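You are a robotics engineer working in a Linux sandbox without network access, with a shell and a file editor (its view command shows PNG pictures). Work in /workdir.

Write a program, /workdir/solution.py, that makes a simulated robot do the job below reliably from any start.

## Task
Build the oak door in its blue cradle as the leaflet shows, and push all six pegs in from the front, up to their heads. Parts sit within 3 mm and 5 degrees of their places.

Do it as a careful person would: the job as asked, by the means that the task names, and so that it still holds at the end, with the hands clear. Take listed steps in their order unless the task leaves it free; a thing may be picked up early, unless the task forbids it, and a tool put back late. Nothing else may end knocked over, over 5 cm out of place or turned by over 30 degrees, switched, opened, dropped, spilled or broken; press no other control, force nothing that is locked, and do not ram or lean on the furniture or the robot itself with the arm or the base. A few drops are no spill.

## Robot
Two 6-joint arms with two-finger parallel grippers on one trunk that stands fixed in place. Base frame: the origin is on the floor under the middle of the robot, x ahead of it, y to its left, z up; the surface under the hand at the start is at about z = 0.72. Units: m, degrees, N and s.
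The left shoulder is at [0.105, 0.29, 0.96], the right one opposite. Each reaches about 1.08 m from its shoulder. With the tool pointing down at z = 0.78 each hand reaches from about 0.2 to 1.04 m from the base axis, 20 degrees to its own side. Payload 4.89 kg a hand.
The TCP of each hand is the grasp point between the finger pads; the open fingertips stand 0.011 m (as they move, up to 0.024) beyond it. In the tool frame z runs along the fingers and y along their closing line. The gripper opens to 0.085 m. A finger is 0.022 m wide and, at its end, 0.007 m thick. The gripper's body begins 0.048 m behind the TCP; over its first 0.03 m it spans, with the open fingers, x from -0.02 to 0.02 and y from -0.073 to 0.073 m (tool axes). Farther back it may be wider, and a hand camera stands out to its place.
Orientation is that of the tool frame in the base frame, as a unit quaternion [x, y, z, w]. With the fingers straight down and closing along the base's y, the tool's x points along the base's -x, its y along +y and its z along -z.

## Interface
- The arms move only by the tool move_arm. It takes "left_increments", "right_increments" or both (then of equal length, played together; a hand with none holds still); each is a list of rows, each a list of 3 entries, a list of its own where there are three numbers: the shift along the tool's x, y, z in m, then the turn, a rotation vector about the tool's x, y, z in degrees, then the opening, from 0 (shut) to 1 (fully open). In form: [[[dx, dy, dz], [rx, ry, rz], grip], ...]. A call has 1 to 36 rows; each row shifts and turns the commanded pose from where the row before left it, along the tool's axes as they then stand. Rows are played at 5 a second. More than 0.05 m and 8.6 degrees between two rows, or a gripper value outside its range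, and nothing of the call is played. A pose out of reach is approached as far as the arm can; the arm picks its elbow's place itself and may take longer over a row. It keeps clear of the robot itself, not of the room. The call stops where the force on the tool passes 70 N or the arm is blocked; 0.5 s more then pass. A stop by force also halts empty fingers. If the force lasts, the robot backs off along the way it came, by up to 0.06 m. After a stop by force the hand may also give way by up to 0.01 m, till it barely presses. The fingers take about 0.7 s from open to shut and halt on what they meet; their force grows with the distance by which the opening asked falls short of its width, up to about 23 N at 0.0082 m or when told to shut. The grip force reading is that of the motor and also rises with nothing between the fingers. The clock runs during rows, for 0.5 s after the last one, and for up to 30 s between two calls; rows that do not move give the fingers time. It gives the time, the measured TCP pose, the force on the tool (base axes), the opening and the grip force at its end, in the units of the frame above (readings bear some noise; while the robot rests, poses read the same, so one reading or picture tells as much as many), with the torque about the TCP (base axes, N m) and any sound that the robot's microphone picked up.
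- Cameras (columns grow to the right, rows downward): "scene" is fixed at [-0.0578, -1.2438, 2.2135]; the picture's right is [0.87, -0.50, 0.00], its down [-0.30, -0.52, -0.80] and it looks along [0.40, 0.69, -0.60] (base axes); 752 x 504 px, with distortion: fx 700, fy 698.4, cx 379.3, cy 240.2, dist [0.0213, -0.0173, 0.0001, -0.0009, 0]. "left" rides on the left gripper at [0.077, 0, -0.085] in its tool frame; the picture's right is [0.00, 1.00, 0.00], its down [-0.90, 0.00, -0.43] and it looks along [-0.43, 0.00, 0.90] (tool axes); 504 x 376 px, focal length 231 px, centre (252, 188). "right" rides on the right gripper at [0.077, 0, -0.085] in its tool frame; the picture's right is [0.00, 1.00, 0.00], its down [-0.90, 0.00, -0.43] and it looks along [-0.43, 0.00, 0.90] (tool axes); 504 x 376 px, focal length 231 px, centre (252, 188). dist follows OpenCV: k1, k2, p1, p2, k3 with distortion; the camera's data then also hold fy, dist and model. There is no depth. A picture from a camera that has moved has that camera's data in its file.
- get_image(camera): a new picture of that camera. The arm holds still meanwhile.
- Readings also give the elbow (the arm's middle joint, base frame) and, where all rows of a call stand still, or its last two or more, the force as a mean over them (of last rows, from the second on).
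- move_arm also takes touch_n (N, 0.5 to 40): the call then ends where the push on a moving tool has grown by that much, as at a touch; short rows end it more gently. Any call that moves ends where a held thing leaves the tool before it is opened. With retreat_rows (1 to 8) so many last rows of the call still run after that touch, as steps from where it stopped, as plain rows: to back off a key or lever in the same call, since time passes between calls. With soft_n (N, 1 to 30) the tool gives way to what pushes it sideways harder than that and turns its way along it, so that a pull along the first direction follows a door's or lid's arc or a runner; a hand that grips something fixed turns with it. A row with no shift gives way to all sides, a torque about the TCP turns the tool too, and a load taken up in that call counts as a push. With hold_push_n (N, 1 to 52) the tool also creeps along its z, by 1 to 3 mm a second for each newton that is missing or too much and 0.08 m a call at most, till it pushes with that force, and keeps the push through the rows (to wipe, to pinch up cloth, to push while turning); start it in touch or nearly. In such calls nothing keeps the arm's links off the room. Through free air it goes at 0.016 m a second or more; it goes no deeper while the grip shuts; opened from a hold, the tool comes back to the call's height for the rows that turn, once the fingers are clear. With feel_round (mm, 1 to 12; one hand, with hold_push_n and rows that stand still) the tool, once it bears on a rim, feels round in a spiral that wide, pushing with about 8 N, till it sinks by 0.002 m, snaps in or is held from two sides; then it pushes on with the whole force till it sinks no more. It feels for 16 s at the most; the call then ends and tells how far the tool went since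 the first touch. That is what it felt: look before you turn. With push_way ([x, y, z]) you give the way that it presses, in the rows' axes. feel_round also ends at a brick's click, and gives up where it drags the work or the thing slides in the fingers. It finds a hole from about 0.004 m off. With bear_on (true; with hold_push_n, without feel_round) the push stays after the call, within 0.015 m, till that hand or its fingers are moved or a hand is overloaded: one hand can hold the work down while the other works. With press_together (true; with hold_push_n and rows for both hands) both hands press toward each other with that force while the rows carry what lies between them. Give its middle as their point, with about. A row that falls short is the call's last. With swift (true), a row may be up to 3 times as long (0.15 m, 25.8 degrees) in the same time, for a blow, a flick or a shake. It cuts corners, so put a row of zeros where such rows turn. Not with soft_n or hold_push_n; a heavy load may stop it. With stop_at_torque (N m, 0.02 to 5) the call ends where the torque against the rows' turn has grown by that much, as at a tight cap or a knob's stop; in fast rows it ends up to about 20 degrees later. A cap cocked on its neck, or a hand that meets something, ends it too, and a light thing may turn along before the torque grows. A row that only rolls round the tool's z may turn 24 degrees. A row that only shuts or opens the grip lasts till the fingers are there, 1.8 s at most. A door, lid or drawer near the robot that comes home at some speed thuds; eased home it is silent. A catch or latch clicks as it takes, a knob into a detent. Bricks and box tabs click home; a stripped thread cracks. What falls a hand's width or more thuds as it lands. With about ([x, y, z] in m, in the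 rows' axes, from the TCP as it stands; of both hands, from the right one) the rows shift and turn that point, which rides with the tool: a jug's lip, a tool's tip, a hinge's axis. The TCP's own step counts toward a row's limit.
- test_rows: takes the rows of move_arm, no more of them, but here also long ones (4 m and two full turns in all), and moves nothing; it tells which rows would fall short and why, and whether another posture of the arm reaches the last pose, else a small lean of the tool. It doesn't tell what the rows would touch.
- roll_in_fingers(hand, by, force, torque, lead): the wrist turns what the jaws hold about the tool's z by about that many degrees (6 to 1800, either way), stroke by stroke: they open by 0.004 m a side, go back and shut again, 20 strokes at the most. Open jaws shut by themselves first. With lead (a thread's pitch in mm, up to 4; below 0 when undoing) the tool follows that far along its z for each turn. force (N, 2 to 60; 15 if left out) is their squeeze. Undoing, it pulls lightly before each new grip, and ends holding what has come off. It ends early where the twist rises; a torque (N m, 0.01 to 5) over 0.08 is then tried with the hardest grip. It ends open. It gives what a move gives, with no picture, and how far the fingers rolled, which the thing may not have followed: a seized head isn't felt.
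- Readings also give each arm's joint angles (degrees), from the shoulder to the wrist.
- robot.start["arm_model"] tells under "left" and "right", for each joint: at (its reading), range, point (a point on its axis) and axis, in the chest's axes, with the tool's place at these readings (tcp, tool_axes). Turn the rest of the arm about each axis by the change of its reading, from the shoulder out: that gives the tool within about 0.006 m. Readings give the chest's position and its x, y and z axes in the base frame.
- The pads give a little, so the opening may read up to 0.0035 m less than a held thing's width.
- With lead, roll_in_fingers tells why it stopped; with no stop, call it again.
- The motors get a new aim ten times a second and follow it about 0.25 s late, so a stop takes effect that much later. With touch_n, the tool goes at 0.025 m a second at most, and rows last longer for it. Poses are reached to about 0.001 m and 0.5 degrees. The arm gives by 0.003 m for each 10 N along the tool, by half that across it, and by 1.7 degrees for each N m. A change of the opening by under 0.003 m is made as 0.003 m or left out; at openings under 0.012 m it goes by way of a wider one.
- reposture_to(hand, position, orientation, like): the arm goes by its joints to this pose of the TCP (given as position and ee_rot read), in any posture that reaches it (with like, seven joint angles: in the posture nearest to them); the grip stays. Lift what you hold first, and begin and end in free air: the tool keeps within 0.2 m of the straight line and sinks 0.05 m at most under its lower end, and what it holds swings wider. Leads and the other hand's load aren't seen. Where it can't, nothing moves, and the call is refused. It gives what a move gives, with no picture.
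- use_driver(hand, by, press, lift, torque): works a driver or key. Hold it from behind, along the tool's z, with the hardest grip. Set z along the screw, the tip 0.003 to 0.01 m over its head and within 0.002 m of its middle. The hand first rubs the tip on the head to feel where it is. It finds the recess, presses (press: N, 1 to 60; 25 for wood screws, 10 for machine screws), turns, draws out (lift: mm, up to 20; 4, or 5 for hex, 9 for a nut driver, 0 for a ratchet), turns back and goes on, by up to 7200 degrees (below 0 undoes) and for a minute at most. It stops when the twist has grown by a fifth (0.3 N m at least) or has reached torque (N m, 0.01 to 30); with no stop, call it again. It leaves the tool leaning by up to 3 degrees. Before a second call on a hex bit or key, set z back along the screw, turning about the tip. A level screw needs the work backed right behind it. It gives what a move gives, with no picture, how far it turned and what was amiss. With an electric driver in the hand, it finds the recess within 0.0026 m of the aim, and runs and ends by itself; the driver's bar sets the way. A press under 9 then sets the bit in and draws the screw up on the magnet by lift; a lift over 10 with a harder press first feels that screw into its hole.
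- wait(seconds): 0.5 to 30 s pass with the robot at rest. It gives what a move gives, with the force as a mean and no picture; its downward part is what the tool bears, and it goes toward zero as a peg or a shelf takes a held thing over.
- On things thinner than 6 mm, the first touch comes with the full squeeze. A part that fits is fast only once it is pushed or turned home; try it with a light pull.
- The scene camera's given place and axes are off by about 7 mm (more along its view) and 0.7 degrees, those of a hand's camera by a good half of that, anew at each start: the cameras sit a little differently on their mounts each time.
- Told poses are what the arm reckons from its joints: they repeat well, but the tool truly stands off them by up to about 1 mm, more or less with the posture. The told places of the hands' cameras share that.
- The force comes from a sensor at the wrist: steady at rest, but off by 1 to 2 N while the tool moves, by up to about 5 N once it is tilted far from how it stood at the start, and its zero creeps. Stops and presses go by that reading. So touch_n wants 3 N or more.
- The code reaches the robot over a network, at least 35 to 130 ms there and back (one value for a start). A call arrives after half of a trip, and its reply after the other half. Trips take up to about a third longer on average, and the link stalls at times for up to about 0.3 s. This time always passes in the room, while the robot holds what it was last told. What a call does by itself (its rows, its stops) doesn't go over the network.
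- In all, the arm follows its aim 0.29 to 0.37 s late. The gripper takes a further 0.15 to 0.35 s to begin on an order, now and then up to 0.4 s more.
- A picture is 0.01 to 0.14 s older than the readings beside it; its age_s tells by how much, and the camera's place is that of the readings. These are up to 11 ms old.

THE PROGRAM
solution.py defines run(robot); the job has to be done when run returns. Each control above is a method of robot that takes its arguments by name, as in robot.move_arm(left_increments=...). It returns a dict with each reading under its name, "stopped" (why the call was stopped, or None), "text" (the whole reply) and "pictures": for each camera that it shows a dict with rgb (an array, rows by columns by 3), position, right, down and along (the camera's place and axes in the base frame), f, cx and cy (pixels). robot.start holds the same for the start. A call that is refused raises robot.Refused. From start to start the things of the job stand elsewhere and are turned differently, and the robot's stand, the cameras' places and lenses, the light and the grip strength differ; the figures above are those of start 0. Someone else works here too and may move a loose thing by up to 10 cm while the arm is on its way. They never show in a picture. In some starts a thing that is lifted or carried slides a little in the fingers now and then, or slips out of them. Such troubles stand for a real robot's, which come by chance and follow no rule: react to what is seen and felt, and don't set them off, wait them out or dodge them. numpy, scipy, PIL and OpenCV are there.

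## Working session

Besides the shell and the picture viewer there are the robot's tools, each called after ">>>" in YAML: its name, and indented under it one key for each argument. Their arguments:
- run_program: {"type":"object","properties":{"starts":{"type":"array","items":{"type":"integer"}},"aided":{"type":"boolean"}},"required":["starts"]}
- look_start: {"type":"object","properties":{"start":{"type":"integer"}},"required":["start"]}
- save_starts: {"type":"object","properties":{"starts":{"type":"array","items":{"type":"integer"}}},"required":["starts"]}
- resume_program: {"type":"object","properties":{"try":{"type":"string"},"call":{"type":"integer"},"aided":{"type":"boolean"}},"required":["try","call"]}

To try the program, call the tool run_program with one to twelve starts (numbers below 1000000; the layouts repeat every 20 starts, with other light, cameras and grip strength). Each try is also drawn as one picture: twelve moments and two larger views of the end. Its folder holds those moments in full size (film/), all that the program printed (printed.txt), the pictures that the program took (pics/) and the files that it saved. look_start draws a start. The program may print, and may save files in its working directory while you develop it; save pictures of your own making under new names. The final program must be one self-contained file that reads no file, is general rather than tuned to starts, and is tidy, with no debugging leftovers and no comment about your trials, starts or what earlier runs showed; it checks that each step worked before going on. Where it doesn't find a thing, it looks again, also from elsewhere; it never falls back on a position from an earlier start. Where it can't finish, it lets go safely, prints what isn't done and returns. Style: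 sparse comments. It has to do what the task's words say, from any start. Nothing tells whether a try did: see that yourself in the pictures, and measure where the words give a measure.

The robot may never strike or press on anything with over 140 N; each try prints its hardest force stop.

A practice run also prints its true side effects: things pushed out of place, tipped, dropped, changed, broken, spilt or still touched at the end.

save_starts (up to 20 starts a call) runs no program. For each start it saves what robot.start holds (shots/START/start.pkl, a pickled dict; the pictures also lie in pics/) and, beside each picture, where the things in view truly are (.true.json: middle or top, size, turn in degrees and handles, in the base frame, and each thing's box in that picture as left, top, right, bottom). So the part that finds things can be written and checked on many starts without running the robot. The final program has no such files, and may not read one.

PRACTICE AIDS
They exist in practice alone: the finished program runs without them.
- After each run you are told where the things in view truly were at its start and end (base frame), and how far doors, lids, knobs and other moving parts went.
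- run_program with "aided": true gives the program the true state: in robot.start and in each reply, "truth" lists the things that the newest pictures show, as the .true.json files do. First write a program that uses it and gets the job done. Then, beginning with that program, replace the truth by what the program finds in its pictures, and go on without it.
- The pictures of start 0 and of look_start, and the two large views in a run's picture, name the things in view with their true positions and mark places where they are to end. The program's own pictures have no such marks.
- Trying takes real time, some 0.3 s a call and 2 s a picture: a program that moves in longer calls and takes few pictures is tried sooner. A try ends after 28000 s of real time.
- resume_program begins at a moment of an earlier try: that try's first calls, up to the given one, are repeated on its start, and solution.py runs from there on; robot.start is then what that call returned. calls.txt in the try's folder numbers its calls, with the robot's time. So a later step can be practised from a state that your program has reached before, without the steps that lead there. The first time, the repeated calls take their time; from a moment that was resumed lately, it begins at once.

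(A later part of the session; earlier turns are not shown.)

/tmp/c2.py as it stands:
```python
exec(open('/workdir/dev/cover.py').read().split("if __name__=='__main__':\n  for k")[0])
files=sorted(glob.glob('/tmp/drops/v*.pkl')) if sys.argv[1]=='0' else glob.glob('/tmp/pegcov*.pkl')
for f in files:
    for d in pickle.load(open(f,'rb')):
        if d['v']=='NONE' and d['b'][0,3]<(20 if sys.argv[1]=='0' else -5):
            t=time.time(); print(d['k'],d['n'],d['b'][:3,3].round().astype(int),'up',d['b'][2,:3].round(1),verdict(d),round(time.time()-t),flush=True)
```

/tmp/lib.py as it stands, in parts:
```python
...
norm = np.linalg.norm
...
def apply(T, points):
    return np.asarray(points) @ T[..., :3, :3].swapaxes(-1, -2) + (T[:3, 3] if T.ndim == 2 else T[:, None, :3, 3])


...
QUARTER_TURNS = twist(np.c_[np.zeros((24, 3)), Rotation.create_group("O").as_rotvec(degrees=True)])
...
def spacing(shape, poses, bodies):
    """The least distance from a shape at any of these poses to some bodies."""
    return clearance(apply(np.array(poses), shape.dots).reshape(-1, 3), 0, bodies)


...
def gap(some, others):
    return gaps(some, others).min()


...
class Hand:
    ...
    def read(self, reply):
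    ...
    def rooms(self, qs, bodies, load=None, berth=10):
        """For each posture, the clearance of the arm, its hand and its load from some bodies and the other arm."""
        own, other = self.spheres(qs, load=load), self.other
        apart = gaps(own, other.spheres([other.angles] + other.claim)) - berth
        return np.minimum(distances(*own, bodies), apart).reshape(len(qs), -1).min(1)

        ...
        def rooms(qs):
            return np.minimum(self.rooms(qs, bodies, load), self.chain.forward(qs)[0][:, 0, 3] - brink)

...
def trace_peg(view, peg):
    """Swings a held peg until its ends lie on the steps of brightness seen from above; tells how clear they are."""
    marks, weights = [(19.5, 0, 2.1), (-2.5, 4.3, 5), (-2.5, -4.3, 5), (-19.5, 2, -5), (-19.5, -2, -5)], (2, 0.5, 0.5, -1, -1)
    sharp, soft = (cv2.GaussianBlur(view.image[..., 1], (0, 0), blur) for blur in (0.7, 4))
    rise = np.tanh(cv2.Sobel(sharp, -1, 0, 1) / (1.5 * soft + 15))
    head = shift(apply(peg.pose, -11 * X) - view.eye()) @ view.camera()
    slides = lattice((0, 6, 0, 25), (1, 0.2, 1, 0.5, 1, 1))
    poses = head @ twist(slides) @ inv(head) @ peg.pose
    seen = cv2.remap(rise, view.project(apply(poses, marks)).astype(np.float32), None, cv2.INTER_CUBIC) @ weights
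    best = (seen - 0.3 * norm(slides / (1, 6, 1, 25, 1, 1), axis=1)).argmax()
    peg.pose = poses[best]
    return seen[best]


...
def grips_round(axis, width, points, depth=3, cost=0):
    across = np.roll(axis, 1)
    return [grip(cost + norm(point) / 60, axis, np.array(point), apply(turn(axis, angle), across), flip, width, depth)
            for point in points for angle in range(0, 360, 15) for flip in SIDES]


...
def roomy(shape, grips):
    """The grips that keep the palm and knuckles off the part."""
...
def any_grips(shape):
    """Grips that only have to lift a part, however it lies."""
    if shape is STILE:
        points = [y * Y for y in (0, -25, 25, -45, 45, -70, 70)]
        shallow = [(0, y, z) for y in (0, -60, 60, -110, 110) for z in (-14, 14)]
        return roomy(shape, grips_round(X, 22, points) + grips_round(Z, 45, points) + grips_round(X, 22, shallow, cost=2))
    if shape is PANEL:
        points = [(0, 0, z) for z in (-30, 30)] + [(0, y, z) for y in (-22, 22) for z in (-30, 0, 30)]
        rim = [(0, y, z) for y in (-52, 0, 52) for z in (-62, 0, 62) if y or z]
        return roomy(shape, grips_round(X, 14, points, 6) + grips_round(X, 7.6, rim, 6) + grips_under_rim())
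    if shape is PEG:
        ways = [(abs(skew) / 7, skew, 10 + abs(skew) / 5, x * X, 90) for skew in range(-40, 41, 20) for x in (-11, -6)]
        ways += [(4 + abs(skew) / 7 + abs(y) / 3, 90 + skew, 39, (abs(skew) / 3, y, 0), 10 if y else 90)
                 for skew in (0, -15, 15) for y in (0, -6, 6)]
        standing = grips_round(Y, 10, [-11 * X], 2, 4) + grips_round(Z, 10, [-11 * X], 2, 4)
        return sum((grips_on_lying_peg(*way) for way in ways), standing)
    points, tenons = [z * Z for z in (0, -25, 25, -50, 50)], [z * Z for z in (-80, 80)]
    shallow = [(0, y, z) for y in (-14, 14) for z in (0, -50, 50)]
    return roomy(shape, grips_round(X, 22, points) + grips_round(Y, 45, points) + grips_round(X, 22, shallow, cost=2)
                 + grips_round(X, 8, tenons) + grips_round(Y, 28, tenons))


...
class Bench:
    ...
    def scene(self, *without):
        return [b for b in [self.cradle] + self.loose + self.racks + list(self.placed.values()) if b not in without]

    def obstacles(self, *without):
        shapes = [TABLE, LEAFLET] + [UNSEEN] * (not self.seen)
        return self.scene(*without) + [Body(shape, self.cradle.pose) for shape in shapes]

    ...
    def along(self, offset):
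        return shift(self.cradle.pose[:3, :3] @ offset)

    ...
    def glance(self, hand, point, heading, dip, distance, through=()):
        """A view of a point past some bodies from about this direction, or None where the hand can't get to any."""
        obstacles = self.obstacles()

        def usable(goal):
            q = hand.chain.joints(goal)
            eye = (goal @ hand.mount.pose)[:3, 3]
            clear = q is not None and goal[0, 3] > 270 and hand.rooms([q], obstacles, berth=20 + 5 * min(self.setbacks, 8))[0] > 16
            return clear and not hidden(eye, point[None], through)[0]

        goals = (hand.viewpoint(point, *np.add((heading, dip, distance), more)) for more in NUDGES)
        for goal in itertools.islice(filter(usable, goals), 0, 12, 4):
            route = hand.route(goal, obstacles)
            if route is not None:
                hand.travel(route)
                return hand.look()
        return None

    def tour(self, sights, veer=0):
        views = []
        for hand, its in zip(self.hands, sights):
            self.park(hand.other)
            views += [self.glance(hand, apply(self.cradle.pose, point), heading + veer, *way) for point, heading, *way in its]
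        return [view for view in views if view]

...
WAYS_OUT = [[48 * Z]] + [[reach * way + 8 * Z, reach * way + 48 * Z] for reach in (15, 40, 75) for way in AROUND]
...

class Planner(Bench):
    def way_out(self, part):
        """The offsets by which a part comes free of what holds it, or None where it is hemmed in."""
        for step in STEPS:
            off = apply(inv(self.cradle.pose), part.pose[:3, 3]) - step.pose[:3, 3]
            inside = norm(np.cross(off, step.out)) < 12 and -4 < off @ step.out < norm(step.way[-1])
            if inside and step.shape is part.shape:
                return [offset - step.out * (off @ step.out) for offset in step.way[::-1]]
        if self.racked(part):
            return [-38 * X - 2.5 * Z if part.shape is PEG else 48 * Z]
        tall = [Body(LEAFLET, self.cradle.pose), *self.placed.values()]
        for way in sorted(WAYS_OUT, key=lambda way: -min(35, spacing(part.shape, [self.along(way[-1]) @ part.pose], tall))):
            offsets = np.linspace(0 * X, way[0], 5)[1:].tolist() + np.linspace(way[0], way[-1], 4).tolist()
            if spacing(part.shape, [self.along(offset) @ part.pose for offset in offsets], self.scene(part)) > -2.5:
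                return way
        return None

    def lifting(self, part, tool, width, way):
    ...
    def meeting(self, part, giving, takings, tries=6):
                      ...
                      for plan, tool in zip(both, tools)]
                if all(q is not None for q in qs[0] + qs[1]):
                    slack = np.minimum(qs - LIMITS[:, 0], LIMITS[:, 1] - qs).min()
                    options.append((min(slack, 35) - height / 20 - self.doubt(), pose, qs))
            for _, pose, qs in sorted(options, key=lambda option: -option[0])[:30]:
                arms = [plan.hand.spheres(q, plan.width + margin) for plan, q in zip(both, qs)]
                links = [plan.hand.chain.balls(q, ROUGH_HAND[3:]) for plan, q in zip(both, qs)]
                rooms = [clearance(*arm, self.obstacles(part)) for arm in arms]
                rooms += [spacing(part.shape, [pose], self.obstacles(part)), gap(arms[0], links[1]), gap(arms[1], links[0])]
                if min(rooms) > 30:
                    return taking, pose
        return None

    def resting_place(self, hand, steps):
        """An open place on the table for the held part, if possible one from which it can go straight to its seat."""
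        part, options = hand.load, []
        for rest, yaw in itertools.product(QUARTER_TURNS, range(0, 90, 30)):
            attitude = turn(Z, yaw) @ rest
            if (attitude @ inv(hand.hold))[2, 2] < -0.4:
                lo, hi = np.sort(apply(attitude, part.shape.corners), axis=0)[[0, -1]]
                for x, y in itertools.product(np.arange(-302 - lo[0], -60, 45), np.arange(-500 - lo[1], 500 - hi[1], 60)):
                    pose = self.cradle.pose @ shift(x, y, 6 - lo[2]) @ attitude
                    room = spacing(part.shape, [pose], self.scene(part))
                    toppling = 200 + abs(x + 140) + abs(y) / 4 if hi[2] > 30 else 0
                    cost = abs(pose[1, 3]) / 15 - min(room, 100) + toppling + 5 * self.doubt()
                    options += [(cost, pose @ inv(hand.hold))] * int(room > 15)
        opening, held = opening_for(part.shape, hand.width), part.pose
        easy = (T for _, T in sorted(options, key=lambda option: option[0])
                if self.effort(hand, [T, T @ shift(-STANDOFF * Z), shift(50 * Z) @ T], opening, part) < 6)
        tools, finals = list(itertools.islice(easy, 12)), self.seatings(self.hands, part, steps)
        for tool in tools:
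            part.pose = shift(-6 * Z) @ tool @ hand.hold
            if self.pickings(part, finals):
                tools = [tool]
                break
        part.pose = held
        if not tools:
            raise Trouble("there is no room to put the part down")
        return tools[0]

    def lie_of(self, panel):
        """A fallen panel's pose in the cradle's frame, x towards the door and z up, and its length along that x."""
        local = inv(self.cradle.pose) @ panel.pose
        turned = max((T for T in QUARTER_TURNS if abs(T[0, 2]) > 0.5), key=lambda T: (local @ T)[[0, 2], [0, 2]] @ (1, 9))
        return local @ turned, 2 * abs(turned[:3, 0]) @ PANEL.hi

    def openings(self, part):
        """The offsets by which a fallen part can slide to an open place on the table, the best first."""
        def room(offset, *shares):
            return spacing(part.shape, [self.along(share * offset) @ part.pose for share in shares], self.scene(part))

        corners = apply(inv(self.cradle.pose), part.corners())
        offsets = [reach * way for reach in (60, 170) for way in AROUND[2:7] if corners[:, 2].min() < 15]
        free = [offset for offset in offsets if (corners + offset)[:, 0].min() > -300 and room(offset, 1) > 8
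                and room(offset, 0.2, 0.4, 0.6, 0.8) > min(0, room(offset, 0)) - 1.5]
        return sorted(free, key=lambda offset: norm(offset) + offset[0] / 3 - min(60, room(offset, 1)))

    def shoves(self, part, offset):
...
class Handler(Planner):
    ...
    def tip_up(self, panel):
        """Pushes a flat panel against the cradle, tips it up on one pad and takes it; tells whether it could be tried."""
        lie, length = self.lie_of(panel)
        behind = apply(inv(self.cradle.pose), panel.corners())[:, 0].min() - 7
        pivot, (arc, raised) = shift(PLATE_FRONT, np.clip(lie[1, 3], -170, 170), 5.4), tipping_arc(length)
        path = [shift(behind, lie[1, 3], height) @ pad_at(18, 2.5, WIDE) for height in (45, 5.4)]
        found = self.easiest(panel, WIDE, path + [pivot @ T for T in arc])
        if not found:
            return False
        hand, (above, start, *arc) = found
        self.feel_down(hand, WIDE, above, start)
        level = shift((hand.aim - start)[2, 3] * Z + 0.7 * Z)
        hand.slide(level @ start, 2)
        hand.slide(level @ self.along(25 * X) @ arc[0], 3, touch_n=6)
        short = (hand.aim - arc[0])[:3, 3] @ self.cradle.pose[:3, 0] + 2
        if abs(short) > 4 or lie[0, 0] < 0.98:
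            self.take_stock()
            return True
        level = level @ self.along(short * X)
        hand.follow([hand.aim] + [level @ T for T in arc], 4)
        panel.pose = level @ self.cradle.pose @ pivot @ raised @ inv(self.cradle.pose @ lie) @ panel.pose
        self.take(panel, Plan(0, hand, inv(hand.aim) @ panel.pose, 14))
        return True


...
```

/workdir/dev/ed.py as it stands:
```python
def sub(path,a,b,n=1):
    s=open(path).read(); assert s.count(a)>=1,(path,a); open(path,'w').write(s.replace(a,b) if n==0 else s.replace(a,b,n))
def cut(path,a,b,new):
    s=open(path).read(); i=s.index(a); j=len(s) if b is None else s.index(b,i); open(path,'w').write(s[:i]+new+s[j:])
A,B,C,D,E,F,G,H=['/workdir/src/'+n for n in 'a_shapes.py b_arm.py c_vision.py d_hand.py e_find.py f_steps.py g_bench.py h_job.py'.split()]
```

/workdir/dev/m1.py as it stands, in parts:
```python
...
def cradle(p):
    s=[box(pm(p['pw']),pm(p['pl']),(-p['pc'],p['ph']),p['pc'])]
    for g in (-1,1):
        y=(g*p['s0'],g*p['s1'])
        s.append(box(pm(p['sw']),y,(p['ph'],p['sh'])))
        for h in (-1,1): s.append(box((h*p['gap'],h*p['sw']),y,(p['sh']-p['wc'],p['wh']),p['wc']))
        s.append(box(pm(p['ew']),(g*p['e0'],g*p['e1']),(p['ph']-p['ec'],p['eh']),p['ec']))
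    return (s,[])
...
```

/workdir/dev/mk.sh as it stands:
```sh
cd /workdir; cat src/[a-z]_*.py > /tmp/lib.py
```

```bash
cd /workdir && cat > /tmp/e1.py <<'EOF'
exec(open('/workdir/dev/ed.py').read())
sub(E,"""    marks, weights = [(19.5, 0, 2.1), (-2.5, 4.3, 5), (-2.5, -4.3, 5), (-19.5, 2, -5), (-19.5, -2, -5)], (2, 0.5, 0.5, -1, -1)
""","""    marks = [(19.5, 0, 2.1), (-2.5, 4.3, 5), (-2.5, -4.3, 5), (-19.5, 2, -5), (-19.5, -2, -5)]
    weights = (2, 0.5, 0.5, -1, -1)
""")
sub(F,"""        return roomy(shape, grips_round(X, 22, points) + grips_round(Z, 45, points) + grips_round(X, 22, shallow, cost=2))
""","""        return roomy(shape, grips_round(X, 22, points) + grips_round(Z, 45, points)
                     + grips_round(X, 22, shallow, cost=2))
""")
sub(G,"""        obstacles = self.obstacles()

        def usable""","""        obstacles, berth = self.obstacles(), 20 + 5 * min(self.setbacks, 8)

        def usable""")
sub(G,"hand.rooms([q], obstacles, berth=20 + 5 * min(self.setbacks, 8))[0] > 16","hand.rooms([q], obstacles, berth=berth)[0] > 16")
sub(G,"""            views += [self.glance(hand, apply(self.cradle.pose, point), heading + veer, *way) for point, heading, *way in its]
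""","""            for point, heading, *way in its:
                views.append(self.glance(hand, apply(self.cradle.pose, point), heading + veer, *way))
""")
sub(H,"""        for way in sorted(WAYS_OUT, key=lambda way: -min(35, spacing(part.shape, [self.along(way[-1]) @ part.pose], tall))):
            offsets = np.linspace(0 * X, way[0], 5)[1:].tolist() + np.linspace(way[0], way[-1], 4).tolist()
            if spacing(part.shape, [self.along(offset) @ part.pose for offset in offsets], self.scene(part)) > -2.5:
                return way
        return None
""","""        for way in sorted(WAYS_OUT, key=lambda way: -min(35, self.room(part, way[-1:], tall))):
            offsets = np.r_[np.linspace(0 * X, way[0], 5)[1:], np.linspace(way[0], way[-1], 4)]
            if self.room(part, offsets) > -2.5:
                return way
        return None
""")
sub(H,"""class Planner(Bench):
""","""class Planner(Bench):
    def room(self, part, offsets, bodies=None):
        \"\"\"The least distance from a part at any of these offsets to some bodies, or to all others.\"\"\"
        return spacing(part.shape, [self.along(offset) @ part.pose for offset in offsets], bodies or self.scene(part))

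""")
sub(H,"""        def room(offset, *shares):
            return spacing(part.shape, [self.along(share * offset) @ part.pose for share in shares], self.scene(part))

""","")
sub(H,"""        free = [offset for offset in offsets if (corners + offset)[:, 0].min() > -300 and room(offset, 1) > 8
                and room(offset, 0.2, 0.4, 0.6, 0.8) > min(0, room(offset, 0)) - 1.5]
        return sorted(free, key=lambda offset: norm(offset) + offset[0] / 3 - min(60, room(offset, 1)))
""","""        free = [offset for offset in offsets if (corners + offset)[:, 0].min() > -300 and self.room(part, [offset]) > 8
                and self.room(part, np.outer((0.2, 0.4, 0.6, 0.8), offset)) > min(0, self.room(part, [0 * X])) - 1.5]
        return sorted(free, key=lambda offset: norm(offset) + offset[0] / 3 - min(60, self.room(part, [offset])))
""")
sub(H,"""                rooms += [spacing(part.shape, [pose], self.obstacles(part)), gap(arms[0], links[1]), gap(arms[1], links[0])]
                if min(rooms) > 30:
""","""                rooms += [gap(arms[0], links[1]), gap(arms[1], links[0])]
                if min(spacing(part.shape, [pose], self.obstacles(part)), *rooms) > 30:
""")
sub(H,"""                for x, y in itertools.product(np.arange(-302 - lo[0], -60, 45), np.arange(-500 - lo[1], 500 - hi[1], 60)):
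""","""                xs, ys = np.arange(-302 - lo[0], -60, 45), np.arange(-500 - lo[1], 500 - hi[1], 60)
                for x, y in itertools.product(xs, ys):
""")
sub(H,"""        turned = max((T for T in QUARTER_TURNS if abs(T[0, 2]) > 0.5), key=lambda T: (local @ T)[[0, 2], [0, 2]] @ (1, 9))
""","""        flat = (T for T in QUARTER_TURNS if abs(T[0, 2]) > 0.5)
        turned = max(flat, key=lambda T: (local @ T)[0, 0] + 9 * (local @ T)[2, 2])
""")
sub(H,"Pushes a flat panel against the cradle, tips it up on one pad and takes it; tells whether it could be tried.","Pushes a flat panel to the cradle, tips it up on one pad and takes it; tells whether it could be tried.")
EOF
python3 /tmp/e1.py; sh dev/mk.sh;  awk 'length>120{print FILENAME": "FNR": "length}' src/*.py; export OMP_NUM_THREADS=1 OPENBLAS_NUM_THREADS=1; (timeout 500 python3 dev/t7.py 3 13 2>&1 | tail -12 | cut -c1-250 & timeout 400 python3 /tmp/c2.py 0 2>&1 | tail -20 | cut -c1-200; wait); cp /tmp/lib.py solution.py; wc solution.py
```

```text
1 1 [-33 222  30] up [-0.6  0.8  0.1] NONE 9
1 5 [ -67 -210   39] up [-0.9  0.   0.5] NONE 2
3 0 [-80   0  11] up [1. 0. 0.] shove 3
3 0 [-75  -4  11] up [ 1.  0. -0.] shove 6
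3 1 [-38 236  24] up [-0.5 -0.8 -0. ] pick 4
3 6 [  7   0 246] up [ 0.2 -0.  -1. ] pick 0
3 6 [  7   0 246] up [ 0.2  0.  -1. ] pick 0
4 0 [-78  -5  11] up [1. 0. 0.] shove 7
4 3 [-45   0 151] up [0.6 0.  0.8] pick 1
4 3 [  0 226  18] up [ 0.9  0.3 -0. ] NONE 2
4 5 [   4 -314   65] up [0.5 0.  0.9] pick 1
4 6 [  7   0 246] up [ 0.2  0.  -1. ] pick 0
4 6 [  7   0 246] up [ 0.2  0.  -1. ] pick 0
3 l0.0 | l0.0 | l3.6 | l0.0 | l3.7 | r0.6 >l4.3 | l1.8 | l2.4 | l2.5 | l2.6 | l2.8 | l2.9 | l3.0 | 22.9
13 l2.1 | l0.0 | l4.4 | l0.0 | l7.2 | r0.5 >l6.8 | l2.1 | l2.7 | l2.8 | r2.4 | l3.1 | l3.2 | r2.4 | 20.0
  1994  13048 101876 solution.py
```

>>> run_program:
  starts: [160,161,162,163,164,165,166,167,168,169,170,171]
  aided: false

```text
start 160: the program ran to its end; ended at 967 s after 399 calls; force stops 0; side effects: none; picture: runs/037_start160/film.png
truly, at the start (base frame, m): grooved door stile middle [0.76, 0.354, 0.742], turned -92.0 degrees; grooved door stile middle [0.683, 0.317, 0.742], turned -91.0 degrees; end door rail middle [0.71, 0.64, 0.823], turned -90.0 degrees; centre door rail middle [0.91, 0.64, 0.823], turned -90.0 degrees; end door rail middle [0.81, 0.64, 0.823], turned -90.0 degrees; raised door panel middle [0.84, 0.03, 0.798], turned -90.0 degrees; raised door panel middle [0.92, 0.03, 0.798], turned -90.0 degrees; square headed peg middle [0.741, 0.115, 0.753], turned -90.0 degrees; square headed peg middle [0.741, 0.077, 0.753], turned -90.0 degrees; square headed peg middle [0.741, 0.039, 0.753], turned -90.0 degrees; square headed peg middle [0.741, 0.001, 0.753], turned -90.0 degrees; square headed peg middle [0.741, -0.037, 0.753], turned -90.0 degrees; square headed peg middle [0.741, -0.075, 0.753], turned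 -90.0 degrees
truly, at the end (base frame, m): grooved door stile middle [0.89, 0.35, 0.792], turned -90.0 degrees; grooved door stile middle [0.89, 0.35, 0.967], turned -90.0 degrees; end door rail middle [0.89, 0.508, 0.88], turned -90.0 degrees; centre door rail middle [0.89, 0.35, 0.88], turned -90.0 degrees; end door rail middle [0.89, 0.192, 0.88], turned 90.0 degrees; raised door panel middle [0.89, 0.43, 0.879], turned 90.0 degrees; raised door panel middle [0.89, 0.27, 0.879], turned -90.0 degrees; square headed peg middle [0.882, 0.508, 0.798], turned -91.0 degrees; square headed peg middle [0.882, 0.349, 0.798], turned -89.0 degrees; square headed peg middle [0.882, 0.192, 0.798], turned -89.0 degrees; square headed peg middle [0.882, 0.507, 0.962], turned -90.0 degrees; square headed peg middle [0.882, 0.35, 0.962], turned -90.0 degrees; square headed peg middle [0.882, 0.192, 0.962], turned -90.0 degrees
The door is built and all six pegs are in.

start 161: the program ran to its end; ended at 756 s after 341 calls; force stops 0; side effects: none; picture: runs/037_start161/film.png
truly, at the start (base frame, m): grooved door stile middle [0.738, 0.156, 0.742], turned -104.0 degrees; grooved door stile middle [0.619, 0.093, 0.742], turned -101.0 degrees; end door rail middle [0.66, 0.39, 0.823], turned -90.0 degrees; centre door rail middle [0.86, 0.39, 0.823], turned -90.0 degrees; end door rail middle [0.76, 0.39, 0.823], turned -90.0 degrees; raised door panel middle [0.79, -0.22, 0.798], turned -90.0 degrees; raised door panel middle [0.87, -0.22, 0.798], turned -90.0 degrees; square headed peg middle [0.691, -0.135, 0.753], turned -90.0 degrees; square headed peg middle [0.691, -0.173, 0.753], turned -90.0 degrees; square headed peg middle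 [0.691, -0.211, 0.753], turned -90.0 degrees; square headed peg middle [0.691, -0.249, 0.753], turned -90.0 degrees; square headed peg middle [0.691, -0.287, 0.753], turned -90.0 degrees; square headed peg middle [0.691, -0.325, 0.753], turned -90.0 degrees
truly, at the end (base frame, m): grooved door stile middle [0.84, 0.1, 0.792], turned -90.0 degrees; grooved door stile middle [0.84, 0.1, 0.967], turned 90.0 degrees; end door rail middle [0.84, 0.257, 0.88], turned -90.0 degrees; centre door rail middle [0.84, 0.1, 0.88], turned -90.0 degrees; end door rail middle [0.84, -0.057, 0.88], turned 90.0 degrees; raised door panel middle [0.84, 0.179, 0.879], turned -90.0 degrees; raised door panel middle [0.84, 0.022, 0.879], turned -90.0 degrees; square headed peg middle [0.832, 0.257, 0.798], turned -90.0 degrees; square headed peg middle [0.832, 0.099, 0.798], turned -89.0 degrees; square headed peg middle [0.832, -0.058, 0.798], turned -90.0 degrees; square headed peg middle [0.831, 0.258, 0.962], turned -91.0 degrees; square headed peg middle [0.832, 0.1, 0.962], turned -91.0 degrees; square headed peg middle [0.832, -0.058, 0.962], turned -90.0 degrees
The door is built and all six pegs are in.

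start 162: the program ran to its end; ended at 757 s after 334 calls; force stops 0; side effects: none; picture: runs/037_start162/film.png
truly, at the start (base frame, m): grooved door stile middle [0.716, 0.345, 0.742], turned -97.0 degrees; grooved door stile middle [0.625, 0.341, 0.742], turned -100.0 degrees; end door rail middle [0.66, 0.59, 0.823], turned -90.0 degrees; centre door rail middle [0.86, 0.59, 0.823], turned -90.0 degrees; end door rail middle [0.76, 0.59, 0.823], turned -90.0 degrees; raised door panel middle [0.79, -0.02, 0.798], turned -90.0 degrees; raised door panel middle [0.87, -0.02, 0.798], turned -90.0 degrees; square headed peg middle [0.691, 0.065, 0.753], turned -90.0 degrees; square headed peg middle [0.691, 0.027, 0.753], turned -90.0 degrees; square headed peg middle [0.691, -0.011, 0.753], turned -90.0 degrees; square headed peg middle [0.691, -0.049, 0.753], turned -90.0 degrees; square headed peg middle [0.691, -0.087, 0.753], turned -90.0 degrees; square headed peg middle [0.691, -0.125, 0.753], turned -90.0 degrees
truly, at the end (base frame, m): grooved door stile middle [0.84, 0.3, 0.792], turned -90.0 degrees; grooved door stile middle [0.84, 0.3, 0.967], turned -90.0 degrees; end door rail middle [0.84, 0.458, 0.88], turned -90.0 degrees; centre door rail middle [0.84, 0.301, 0.88], turned -90.0 degrees; end door rail middle [0.84, 0.142, 0.88], turned 90.0 degrees; raised door panel middle [0.84, 0.38, 0.879], turned -90.0 degrees; raised door panel middle [0.84, 0.221, 0.879], turned -90.0 degrees; square headed peg middle [0.832, 0.458, 0.798], turned -90.0 degrees; square headed peg middle [0.832, 0.3, 0.798], turned -90.0 degrees; square headed peg middle [0.832, 0.142, 0.798], turned -89.0 degrees; square headed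 peg middle [0.832, 0.457, 0.962], turned -88.0 degrees; square headed peg middle [0.832, 0.301, 0.962], turned -90.0 degrees; square headed peg middle [0.832, 0.143, 0.962], turned -90.0 degrees
The door is built and all six pegs are in.

start 163: the program ran to its end; ended at 1228 s after 535 calls; force stops 0; side effects: none; picture: runs/037_start163/film.png
truly, at the start (base frame, m): grooved door stile middle [0.799, 0.225, 0.742], turned -98.0 degrees; grooved door stile middle [0.707, 0.282, 0.742], turned -89.0 degrees; end door rail middle [0.71, 0.54, 0.823], turned -90.0 degrees; centre door rail middle [0.91, 0.54, 0.823], turned -90.0 degrees; end door rail middle [0.81, 0.54, 0.823], turned -90.0 degrees; raised door panel middle [0.84, -0.07, 0.798], turned -90.0 degrees; raised door panel middle [0.92, -0.07, 0.798], turned -90.0 degrees; square headed peg middle [0.741, 0.015, 0.753], turned -90.0 degrees; square headed peg middle [0.741, -0.023, 0.753], turned -90.0 degrees; square headed peg middle [0.741, -0.061, 0.753], turned -90.0 degrees; square headed peg middle [0.741, -0.099, 0.753], turned -90.0 degrees; square headed peg middle [0.741, -0.137, 0.753], turned -90.0 degrees; square headed peg middle [0.741, -0.175, 0.753], turned -90.0 degrees
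truly, at the end (base frame, m): grooved door stile middle [0.89, 0.25, 0.792], turned -90.0 degrees; grooved door stile middle [0.89, 0.249, 0.967], turned 90.0 degrees; end door rail middle [0.89, 0.407, 0.88], turned -90.0 degrees; centre door rail middle [0.89, 0.25, 0.88], turned -90.0 degrees; end door rail middle [0.89, 0.092, 0.88], turned 90.0 degrees; raised door panel middle [0.89, 0.328, 0.879], turned -90.0 degrees; raised door panel middle [0.89, 0.172, 0.879], turned -90.0 degrees; square headed peg middle [0.882, 0.407, 0.798], turned -90.0 degrees; square headed peg middle [0.882, 0.25, 0.798], turned -90.0 degrees; square headed peg middle [0.882, 0.092, 0.798], turned -90.0 degrees; square headed peg middle [0.881, 0.407, 0.962], turned -90.0 degrees; square headed peg middle [0.882, 0.25, 0.962], turned -91.0 degrees; square headed peg middle [0.882, 0.092, 0.962], turned -90.0 degrees
The door is built and all six pegs are in.

start 164: the program ran to its end; ended at 768 s after 345 calls; force stops 0; side effects: none; picture: runs/037_start164/film.png
truly, at the start (base frame, m): grooved door stile middle [0.767, -0.119, 0.742], turned -91.0 degrees; grooved door stile middle [0.677, -0.142, 0.742], turned -85.0 degrees; end door rail middle [0.71, 0.14, 0.823], turned -90.0 degrees; centre door rail middle [0.91, 0.14, 0.823], turned -90.0 degrees; end door rail middle [0.81, 0.14, 0.823], turned -90.0 degrees; raised door panel middle [0.84, -0.47, 0.798], turned -90.0 degrees; raised door panel middle [0.92, -0.47, 0.798], turned -90.0 degrees; square headed peg middle [0.741, -0.385, 0.753], turned -90.0 degrees; square headed peg middle [0.741, -0.423, 0.753], turned -90.0 degrees; square headed peg middle [0.741, -0.461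, 0.753], turned -90.0 degrees; square headed peg middle [0.741, -0.499, 0.753], turned -90.0 degrees; square headed peg middle [0.741, -0.537, 0.753], turned -90.0 degrees; square headed peg middle [0.741, -0.575, 0.753], turned -90.0 degrees
truly, at the end (base frame, m): grooved door stile middle [0.89, -0.149, 0.792], turned 90.0 degrees; grooved door stile middle [0.89, -0.149, 0.967], turned 90.0 degrees; end door rail middle [0.89, 0.008, 0.88], turned -90.0 degrees; centre door rail middle [0.89, -0.149, 0.88], turned -90.0 degrees; end door rail middle [0.89, -0.307, 0.88], turned 90.0 degrees; raised door panel middle [0.89, -0.069, 0.879], turned 90.0 degrees; raised door panel middle [0.89, -0.228, 0.879], turned 90.0 degrees; square headed peg middle [0.882, 0.008, 0.798], turned -91.0 degrees; square headed peg middle [0.882, -0.15, 0.798], turned -90.0 degrees; square headed peg middle [0.882, -0.307, 0.798], turned -89.0 degrees; square headed peg middle [0.882, 0.009, 0.962], turned -91.0 degrees; square headed peg middle [0.882, -0.149, 0.962], turned -89.0 degrees; square headed peg middle [0.882, -0.307, 0.962], turned -89.0 degrees
The door is built and all six pegs are in.

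start 165: the program ran to its end; ended at 773 s after 354 calls; force stops 0; side effects: none; picture: runs/037_start165/film.png
truly, at the start (base frame, m): grooved door stile middle [0.617, 0.467, 0.742], turned -91.0 degrees; grooved door stile middle [0.525, 0.415, 0.742], turned -75.0 degrees; end door rail middle [0.56, 0.69, 0.823], turned -90.0 degrees; centre door rail middle [0.76, 0.69, 0.823], turned -90.0 degrees; end door rail middle [0.66, 0.69, 0.823], turned -90.0 degrees; raised door panel middle [0.69, 0.08, 0.798], turned -90.0 degrees; raised door panel middle [0.77, 0.08, 0.798], turned -90.0 degrees; square headed peg middle [0.591, 0.165, 0.753], turned -90.0 degrees; square headed peg middle [0.591, 0.127, 0.753], turned -90.0 degrees; square headed peg middle [0.591, 0.089, 0.753], turned -90.0 degrees; square headed peg middle [0.591, 0.051, 0.753], turned -90.0 degrees; square headed peg middle [0.591, 0.013, 0.753], turned -90.0 degrees; square headed peg middle [0.591, -0.025, 0.753], turned -90.0 degrees
truly, at the end (base frame, m): grooved door stile middle [0.74, 0.4, 0.792], turned -90.0 degrees; grooved door stile middle [0.74, 0.4, 0.967], turned -90.0 degrees; end door rail middle [0.74, 0.557, 0.88], turned -90.0 degrees; centre door rail middle [0.74, 0.4, 0.88], turned -90.0 degrees; end door rail middle [0.74, 0.242, 0.88], turned 90.0 degrees; raised door panel middle [0.74, 0.479, 0.879], turned -90.0 degrees; raised door panel middle [0.74, 0.321, 0.879], turned -90.0 degrees; square headed peg middle [0.732, 0.558, 0.798], turned -90.0 degrees; square headed peg middle [0.732, 0.4, 0.798], turned -90.0 degrees; square headed peg middle [0.732, 0.243, 0.798], turned -91.0 degrees; square headed peg middle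 [0.731, 0.558, 0.962], turned -90.0 degrees; square headed peg middle [0.732, 0.399, 0.962], turned -88.0 degrees; square headed peg middle [0.732, 0.242, 0.962], turned -90.0 degrees
The door is built and all six pegs are in.

start 166: the program ran to its end; ended at 783 s after 350 calls; force stops 0; side effects: none; picture: runs/037_start166/film.png
truly, at the start (base frame, m): grooved door stile middle [0.774, 0.196, 0.742], turned -93.0 degrees; grooved door stile middle [0.605, 0.212, 0.742], turned -95.0 degrees; end door rail middle [0.66, 0.49, 0.823], turned -90.0 degrees; centre door rail middle [0.86, 0.49, 0.823], turned -90.0 degrees; end door rail middle [0.76, 0.49, 0.823], turned -90.0 degrees; raised door panel middle [0.79, -0.12, 0.798], turned -90.0 degrees; raised door panel middle [0.87, -0.12, 0.798], turned -90.0 degrees; square headed peg middle [0.691, -0.035, 0.753], turned -90.0 degrees; square headed peg middle [0.691, -0.073, 0.753], turned -90.0 degrees; square headed peg middle [0.691, -0.111, 0.753], turned -90.0 degrees; square headed peg middle [0.691, -0.149, 0.753], turned -90.0 degrees; square headed peg middle [0.691, -0.187, 0.753], turned -90.0 degrees; square headed peg middle [0.691, -0.225, 0.753], turned -90.0 degrees
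truly, at the end (base frame, m): grooved door stile middle [0.84, 0.2, 0.792], turned -90.0 degrees; grooved door stile middle [0.84, 0.2, 0.967], turned -90.0 degrees; end door rail middle [0.84, 0.358, 0.88], turned -90.0 degrees; centre door rail middle [0.84, 0.2, 0.88], turned -90.0 degrees; end door rail middle [0.84, 0.042, 0.88], turned 90.0 degrees; raised door panel middle [0.84, 0.278, 0.879], turned -90.0 degrees; raised door panel middle [0.84, 0.12, 0.879], turned -90.0 degrees; square headed peg middle [0.832, 0.358, 0.798], turned -90.0 degrees; square headed peg middle [0.832, 0.2, 0.798], turned -89.0 degrees; square headed peg middle [0.832, 0.043, 0.798], turned -90.0 degrees; square headed peg middle [0.832, 0.357, 0.962], turned -88.0 degrees; square headed peg middle [0.832, 0.2, 0.962], turned -89.0 degrees; square headed peg middle [0.832, 0.042, 0.962], turned -90.0 degrees
The door is built and all six pegs are in.

start 167: the program ran to its end; ended at 786 s after 355 calls; force stops 0; side effects: none; picture: runs/037_start167/film.png
truly, at the start (base frame, m): grooved door stile middle [0.78, 0.378, 0.742], turned -96.0 degrees; grooved door stile middle [0.705, 0.324, 0.742], turned -93.0 degrees; end door rail middle [0.71, 0.64, 0.823], turned -90.0 degrees; centre door rail middle [0.91, 0.64, 0.823], turned -90.0 degrees; end door rail middle [0.81, 0.64, 0.823], turned -90.0 degrees; raised door panel middle [0.84, 0.03, 0.798], turned -90.0 degrees; raised door panel middle [0.92, 0.03, 0.798], turned -90.0 degrees; square headed peg middle [0.741, 0.115, 0.753], turned -90.0 degrees; square headed peg middle [0.741, 0.077, 0.753], turned -90.0 degrees; square headed peg middle [0.741, 0.039, 0.753], turned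 -90.0 degrees; square headed peg middle [0.741, 0.001, 0.753], turned -90.0 degrees; square headed peg middle [0.741, -0.037, 0.753], turned -90.0 degrees; square headed peg middle [0.741, -0.075, 0.753], turned -90.0 degrees
truly, at the end (base frame, m): grooved door stile middle [0.89, 0.35, 0.792], turned -90.0 degrees; grooved door stile middle [0.89, 0.35, 0.967], turned -90.0 degrees; end door rail middle [0.89, 0.508, 0.88], turned -90.0 degrees; centre door rail middle [0.89, 0.35, 0.88], turned -90.0 degrees; end door rail middle [0.89, 0.192, 0.88], turned 90.0 degrees; raised door panel middle [0.89, 0.429, 0.879], turned 90.0 degrees; raised door panel middle [0.89, 0.27, 0.879], turned -90.0 degrees; square headed peg middle [0.882, 0.508, 0.798], turned -91.0 degrees; square headed peg middle [0.882, 0.351, 0.798], turned -91.0 degrees; square headed peg middle [0.882, 0.193, 0.798], turned -90.0 degrees; square headed peg middle [0.881, 0.508, 0.962], turned -91.0 degrees; square headed peg middle [0.882, 0.35, 0.962], turned -91.0 degrees; square headed peg middle [0.882, 0.192, 0.962], turned -90.0 degrees
The door is built and all six pegs are in.

start 168: the program ran to its end; ended at 1360 s after 534 calls; force stops 0; side effects: none; picture: runs/037_start168/film.png
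truly, at the start (base frame, m): grooved door stile middle [0.769, 0.382, 0.742], turned -87.0 degrees; grooved door stile middle [0.655, 0.363, 0.742], turned -84.0 degrees; end door rail middle [0.71, 0.64, 0.823], turned -90.0 degrees; centre door rail middle [0.91, 0.64, 0.823], turned -90.0 degrees; end door rail middle [0.81, 0.64, 0.823], turned -90.0 degrees; raised door panel middle [0.84, 0.03, 0.798], turned -90.0 degrees; raised door panel middle [0.92, 0.03, 0.798], turned -90.0 degrees; square headed peg middle [0.741, 0.115, 0.753], turned -90.0 degrees; square headed peg middle [0.741, 0.077, 0.753], turned -90.0 degrees; square headed peg middle [0.741, 0.039, 0.753], turned -90.0 degrees; square headed peg middle [0.741, 0.001, 0.753], turned -90.0 degrees; square headed peg middle [0.741, -0.037, 0.753], turned -90.0 degrees; square headed peg middle [0.741, -0.075, 0.753], turned -90.0 degrees
truly, at the end (base frame, m): grooved door stile middle [0.89, 0.35, 0.792], turned -90.0 degrees; grooved door stile middle [0.89, 0.35, 0.967], turned -90.0 degrees; end door rail middle [0.89, 0.508, 0.88], turned -90.0 degrees; centre door rail middle [0.89, 0.351, 0.88], turned -90.0 degrees; end door rail middle [0.89, 0.193, 0.88], turned 90.0 degrees; raised door panel middle [0.89, 0.273, 0.879], turned -90.0 degrees; raised door panel middle [0.89, 0.429, 0.879], turned 90.0 degrees; square headed peg middle [0.882, 0.508, 0.798], turned -90.0 degrees; square headed peg middle [0.882, 0.35, 0.798], turned -90.0 degrees; square headed peg middle [0.882, 0.193, 0.798], turned -90.0 degrees; square headed peg middle [0.882, 0.507, 0.962], turned -89.0 degrees; square headed peg middle [0.882, 0.351, 0.962], turned -91.0 degrees; square headed peg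 middle [0.882, 0.193, 0.962], turned -90.0 degrees
The door is built and all six pegs are in.

start 169: the program ran to its end; ended at 784 s after 353 calls; force stops 0; side effects: none; picture: runs/037_start169/film.png
truly, at the start (base frame, m): grooved door stile middle [0.789, 0.35, 0.742], turned -98.0 degrees; grooved door stile middle [0.661, 0.373, 0.742], turned -93.0 degrees; end door rail middle [0.71, 0.64, 0.823], turned -90.0 degrees; centre door rail middle [0.91, 0.64, 0.823], turned -90.0 degrees; end door rail middle [0.81, 0.64, 0.823], turned -90.0 degrees; raised door panel middle [0.84, 0.03, 0.798], turned -90.0 degrees; raised door panel middle [0.92, 0.03, 0.798], turned -90.0 degrees; square headed peg middle [0.741, 0.115, 0.753], turned -90.0 degrees; square headed peg middle [0.741, 0.077, 0.753], turned -90.0 degrees; square headed peg middle [0.741, 0.039, 0.753], turned -90.0 degrees; square headed peg middle [0.741, 0.001, 0.753], turned -90.0 degrees; square headed peg middle [0.741, -0.037, 0.753], turned -90.0 degrees; square headed peg middle [0.741, -0.075, 0.753], turned -90.0 degrees
truly, at the end (base frame, m): grooved door stile middle [0.89, 0.349, 0.792], turned -90.0 degrees; grooved door stile middle [0.89, 0.349, 0.967], turned 90.0 degrees; end door rail middle [0.89, 0.506, 0.88], turned -90.0 degrees; centre door rail middle [0.89, 0.349, 0.88], turned -90.0 degrees; end door rail middle [0.89, 0.192, 0.88], turned 90.0 degrees; raised door panel middle [0.89, 0.427, 0.879], turned 90.0 degrees; raised door panel middle [0.89, 0.27, 0.879], turned -90.0 degrees; square headed peg middle [0.882, 0.506, 0.798], turned -89.0 degrees; square headed peg middle [0.882, 0.349, 0.798], turned -91.0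 degrees; square headed peg middle [0.882, 0.192, 0.798], turned -90.0 degrees; square headed peg middle [0.882, 0.507, 0.962], turned -91.0 degrees; square headed peg middle [0.882, 0.35, 0.962], turned -91.0 degrees; square headed peg middle [0.882, 0.192, 0.962], turned -90.0 degrees
The door is built and all six pegs are in.

start 170: the program ran to its end; ended at 796 s after 356 calls; force stops 0; side effects: none; picture: runs/037_start170/film.png
truly, at the start (base frame, m): grooved door stile middle [0.738, 0.177, 0.742], turned -78.0 degrees; grooved door stile middle [0.62, 0.151, 0.742], turned -92.0 degrees; end door rail middle [0.66, 0.49, 0.823], turned -90.0 degrees; centre door rail middle [0.86, 0.49, 0.823], turned -90.0 degrees; end door rail middle [0.76, 0.49, 0.823], turned -90.0 degrees; raised door panel middle [0.79, -0.12, 0.798], turned -90.0 degrees; raised door panel middle [0.87, -0.12, 0.798], turned -90.0 degrees; square headed peg middle [0.691, -0.035, 0.753], turned -90.0 degrees; square headed peg middle [0.691, -0.073, 0.753], turned -90.0 degrees; square headed peg middle [0.691, -0.111, 0.753], turned -90.0 degrees; square headed peg middle [0.691, -0.149, 0.753], turned -90.0 degrees; square headed peg middle [0.691, -0.187, 0.753], turned -90.0 degrees; square headed peg middle [0.691, -0.225, 0.753], turned -90.0 degrees
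truly, at the end (base frame, m): grooved door stile middle [0.84, 0.2, 0.792], turned -90.0 degrees; grooved door stile middle [0.84, 0.2, 0.967], turned -90.0 degrees; end door rail middle [0.84, 0.358, 0.88], turned -90.0 degrees; centre door rail middle [0.84, 0.2, 0.88], turned -90.0 degrees; end door rail middle [0.84, 0.042, 0.88], turned 90.0 degrees; raised door panel middle [0.84, 0.279, 0.879], turned -90.0 degrees; raised door panel middle [0.84, 0.121, 0.879], turned -90.0 degrees; square headed peg middle [0.832, 0.358, 0.798], turned -90.0 degrees; square headed peg middle [0.832, 0.2, 0.798], turned -90.0 degrees; square headed peg middle [0.832, 0.043, 0.798], turned -91.0 degrees; square headed peg middle [0.832, 0.358, 0.962], turned -89.0 degrees; square headed peg middle [0.832, 0.2, 0.962], turned -89.0 degrees; square headed peg middle [0.832, 0.043, 0.962], turned -90.0 degrees
The door is built and all six pegs are in.

start 171: the program ran to its end; ended at 1275 s after 552 calls; force stops 0; side effects: none; picture: runs/037_start171/film.png
truly, at the start (base frame, m): grooved door stile middle [0.748, 0.276, 0.742], turned -100.0 degrees; grooved door stile middle [0.625, 0.219, 0.742], turned -84.0 degrees; end door rail middle [0.66, 0.59, 0.823], turned -90.0 degrees; centre door rail middle [0.86, 0.59, 0.823], turned -90.0 degrees; end door rail middle [0.76, 0.59, 0.823], turned -90.0 degrees; raised door panel middle [0.79, -0.02, 0.798], turned -90.0 degrees; raised door panel middle [0.87, -0.02, 0.798], turned -90.0 degrees; square headed peg middle [0.691, 0.065, 0.753], turned -90.0 degrees; square headed peg middle [0.691, 0.027, 0.753], turned -90.0 degrees; square headed peg middle [0.691, -0.011, 0.753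], turned -90.0 degrees; square headed peg middle [0.691, -0.049, 0.753], turned -90.0 degrees; square headed peg middle [0.691, -0.087, 0.753], turned -90.0 degrees; square headed peg middle [0.691, -0.125, 0.753], turned -90.0 degrees
truly, at the end (base frame, m): grooved door stile middle [0.84, 0.3, 0.792], turned -90.0 degrees; grooved door stile middle [0.84, 0.3, 0.967], turned -90.0 degrees; end door rail middle [0.84, 0.458, 0.88], turned -90.0 degrees; centre door rail middle [0.84, 0.3, 0.88], turned -90.0 degrees; end door rail middle [0.84, 0.142, 0.88], turned 90.0 degrees; raised door panel middle [0.84, 0.38, 0.879], turned -90.0 degrees; raised door panel middle [0.84, 0.222, 0.879], turned -90.0 degrees; square headed peg middle [0.832, 0.3, 0.798], turned -91.0 degrees; square headed peg middle [0.832, 0.142, 0.798], turned -90.0 degrees; square headed peg middle [0.832, 0.3, 0.962], turned -90.0 degrees; square headed peg middle [0.832, 0.142, 0.962], turned -90.0 degrees
The door is built and all six pegs are in.
```

View /workdir/runs/037_start171/film.png

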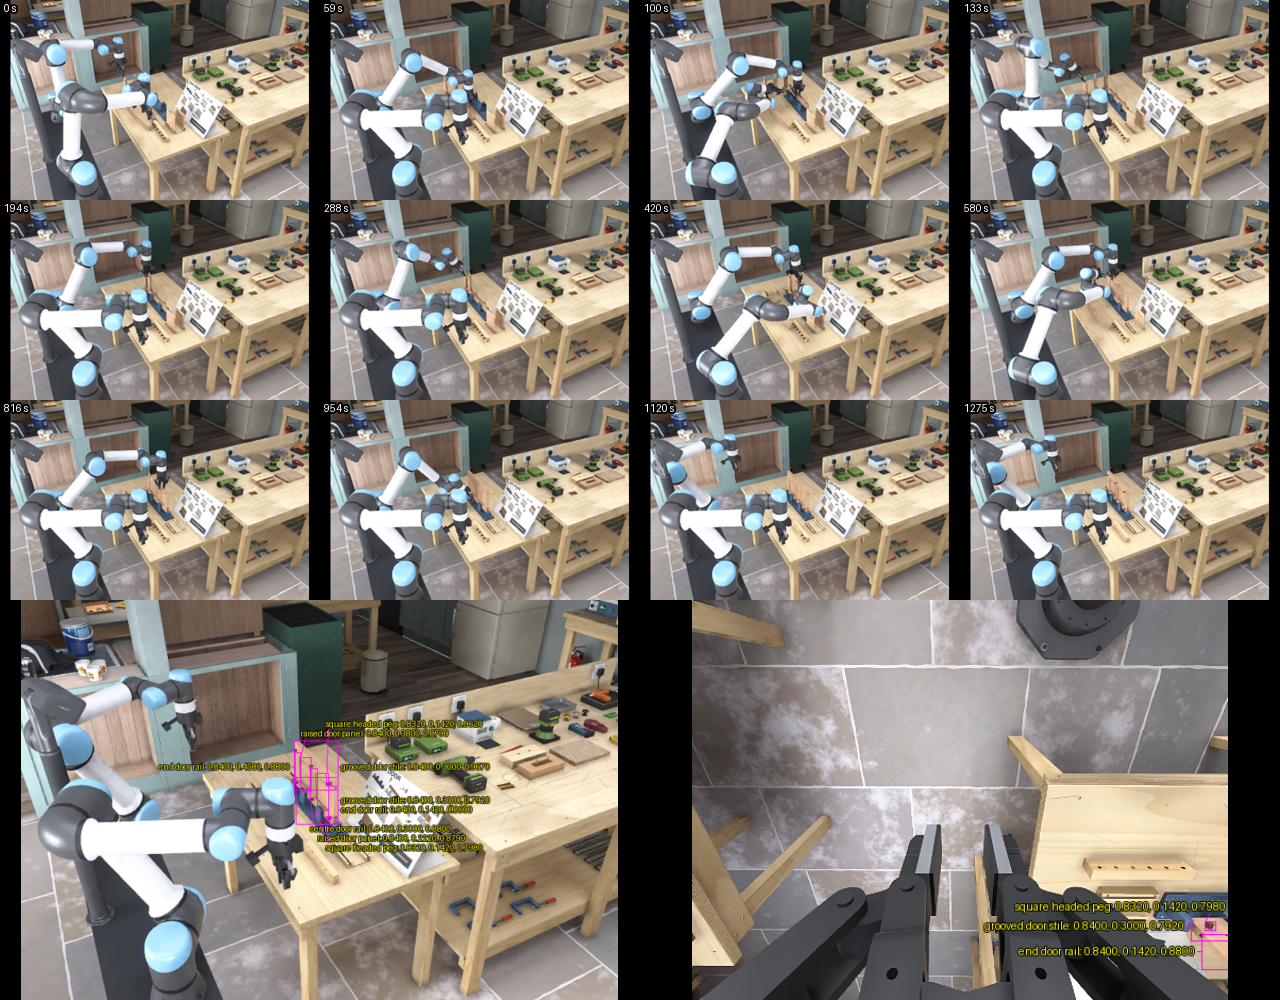

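```bash
cd /workdir; cp solution.py /tmp/solution_v13.py; cp -r src /tmp/src_v13; ls runs/037_start171; head -c 1500 runs/037_start171/calls.txt; echo; for d in runs/037_*; do echo $d $(grep -c "left the tool" $d/calls.txt) $(grep -c -i thud $d/calls.txt) $(grep -c "wait" $d/calls.txt); done
```

```text
calls.txt
film
film.png
pics
printed.txt
solution.py
1 4.2 s move_arm
2 7.4 s move_arm
3 7.5 s get_image
4 9.6 s move_arm
5 9.6 s get_image
6 11.9 s move_arm
7 12.0 s get_image
8 14.1 s move_arm
9 14.2 s get_image
10 17.9 s move_arm
11 21.7 s move_arm
12 21.7 s get_image
13 24.4 s move_arm
14 24.5 s get_image
15 26.7 s move_arm
16 26.7 s get_image
17 29.1 s move_arm
18 29.2 s get_image
19 52.8 s move_arm
20 55.3 s move_arm
21 59.3 s move_arm
22 61.4 s move_arm
23 61.5 s get_image
24 67.2 s move_arm
25 67.3 s get_image
26 68.9 s move_arm
27 71.4 s move_arm
28 73.3 s move_arm
29 78.9 s move_arm
30 81.9 s move_arm
31 83.7 s move_arm
32 85.8 s move_arm
33 93.5 s move_arm
34 95.4 s move_arm
35 95.5 s get_image
36 95.5 s get_image
37 97.6 s move_arm
38 100.1 s move_arm
39 101.8 s move_arm
40 103.5 s move_arm
41 105.0 s move_arm
42 106.7 s move_arm
43 111.3 s move_arm
44 111.4 s get_image
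45 111.4 s get_image
46 114.0 s move_arm
47 116.1 s move_arm
48 116.1 s get_image
49 116.2 s get_image
50 119.1 s move_arm
51 125.8 s move_arm
52 130.1 s move_arm
53 131.6 s move_arm
54 131.7 s get_image
55 133.2 s move_arm
56 135.7 s move_arm
57 137.6 s move_arm
58 140.6 s move_arm
59 143.2 s move_arm
60 145.3 s move_arm
61 152.0 s move_arm
62 152.1 s get_image
63 152.1 s get_image
64 153.8 s move_arm
65 156.3 s move_arm
66 160.6 s move_arm
67 160.6 s get_image
68 160.7 s get_image
69 163.1 s move_arm
70 165.2 s move_arm
71 165.3 s get_image
72 165.4 s get_image
73 172.7 s move_arm
74 177.4 s move_arm
75 181.3 s move_arm
76 181.3 s get_image
77 182.
runs/037_start160 0 0 1
runs/037_start161 0 0 0
runs/037_start162 0 0 0
runs/037_start163 0 0 3
runs/037_start164 0 0 0
runs/037_start165 0 0 0
runs/037_start166 0 0 0
runs/037_start167 0 0 0
runs/037_start168 0 0 2
runs/037_start169 0 0 0
runs/037_start170 0 0 1
runs/037_start171 0 0 3
```

```bash
cd /workdir && ls runs/037_start171/film; ls runs/037_start171/pics/*.png | tail -8; python3 - <<'EOF'
import cv2,glob,numpy as np
f=sorted(glob.glob('/workdir/runs/037_start171/pics/*.png'),key=lambda s:int(s.split('/')[-1].split('_')[0]))[-6:]
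ims=[cv2.rotate(cv2.imread(x),cv2.ROTATE_180) for x in f]
last=cv2.imread(sorted(glob.glob('/workdir/runs/037_start171/film/*'))[-1]); print(last.shape)
cv2.imwrite('/tmp/v.png',np.vstack([np.hstack(ims[:3]),np.hstack(ims[3:])]))
EOF
```

```text
00_0s.png
01_59s.png
02_100s.png
03_133s.png
04_194s.png
05_288s.png
06_420s.png
07_580s.png
08_816s.png
09_954s.png
10_1120s.png
11_1275s.png
runs/037_start171/pics/542_left.png
runs/037_start171/pics/545_left.png
runs/037_start171/pics/559_left.png
runs/037_start171/pics/567_left.png
runs/037_start171/pics/570_left.png
runs/037_start171/pics/582_left.png
runs/037_start171/pics/589_left.png
runs/037_start171/pics/593_left.png
(400, 640, 3)
```

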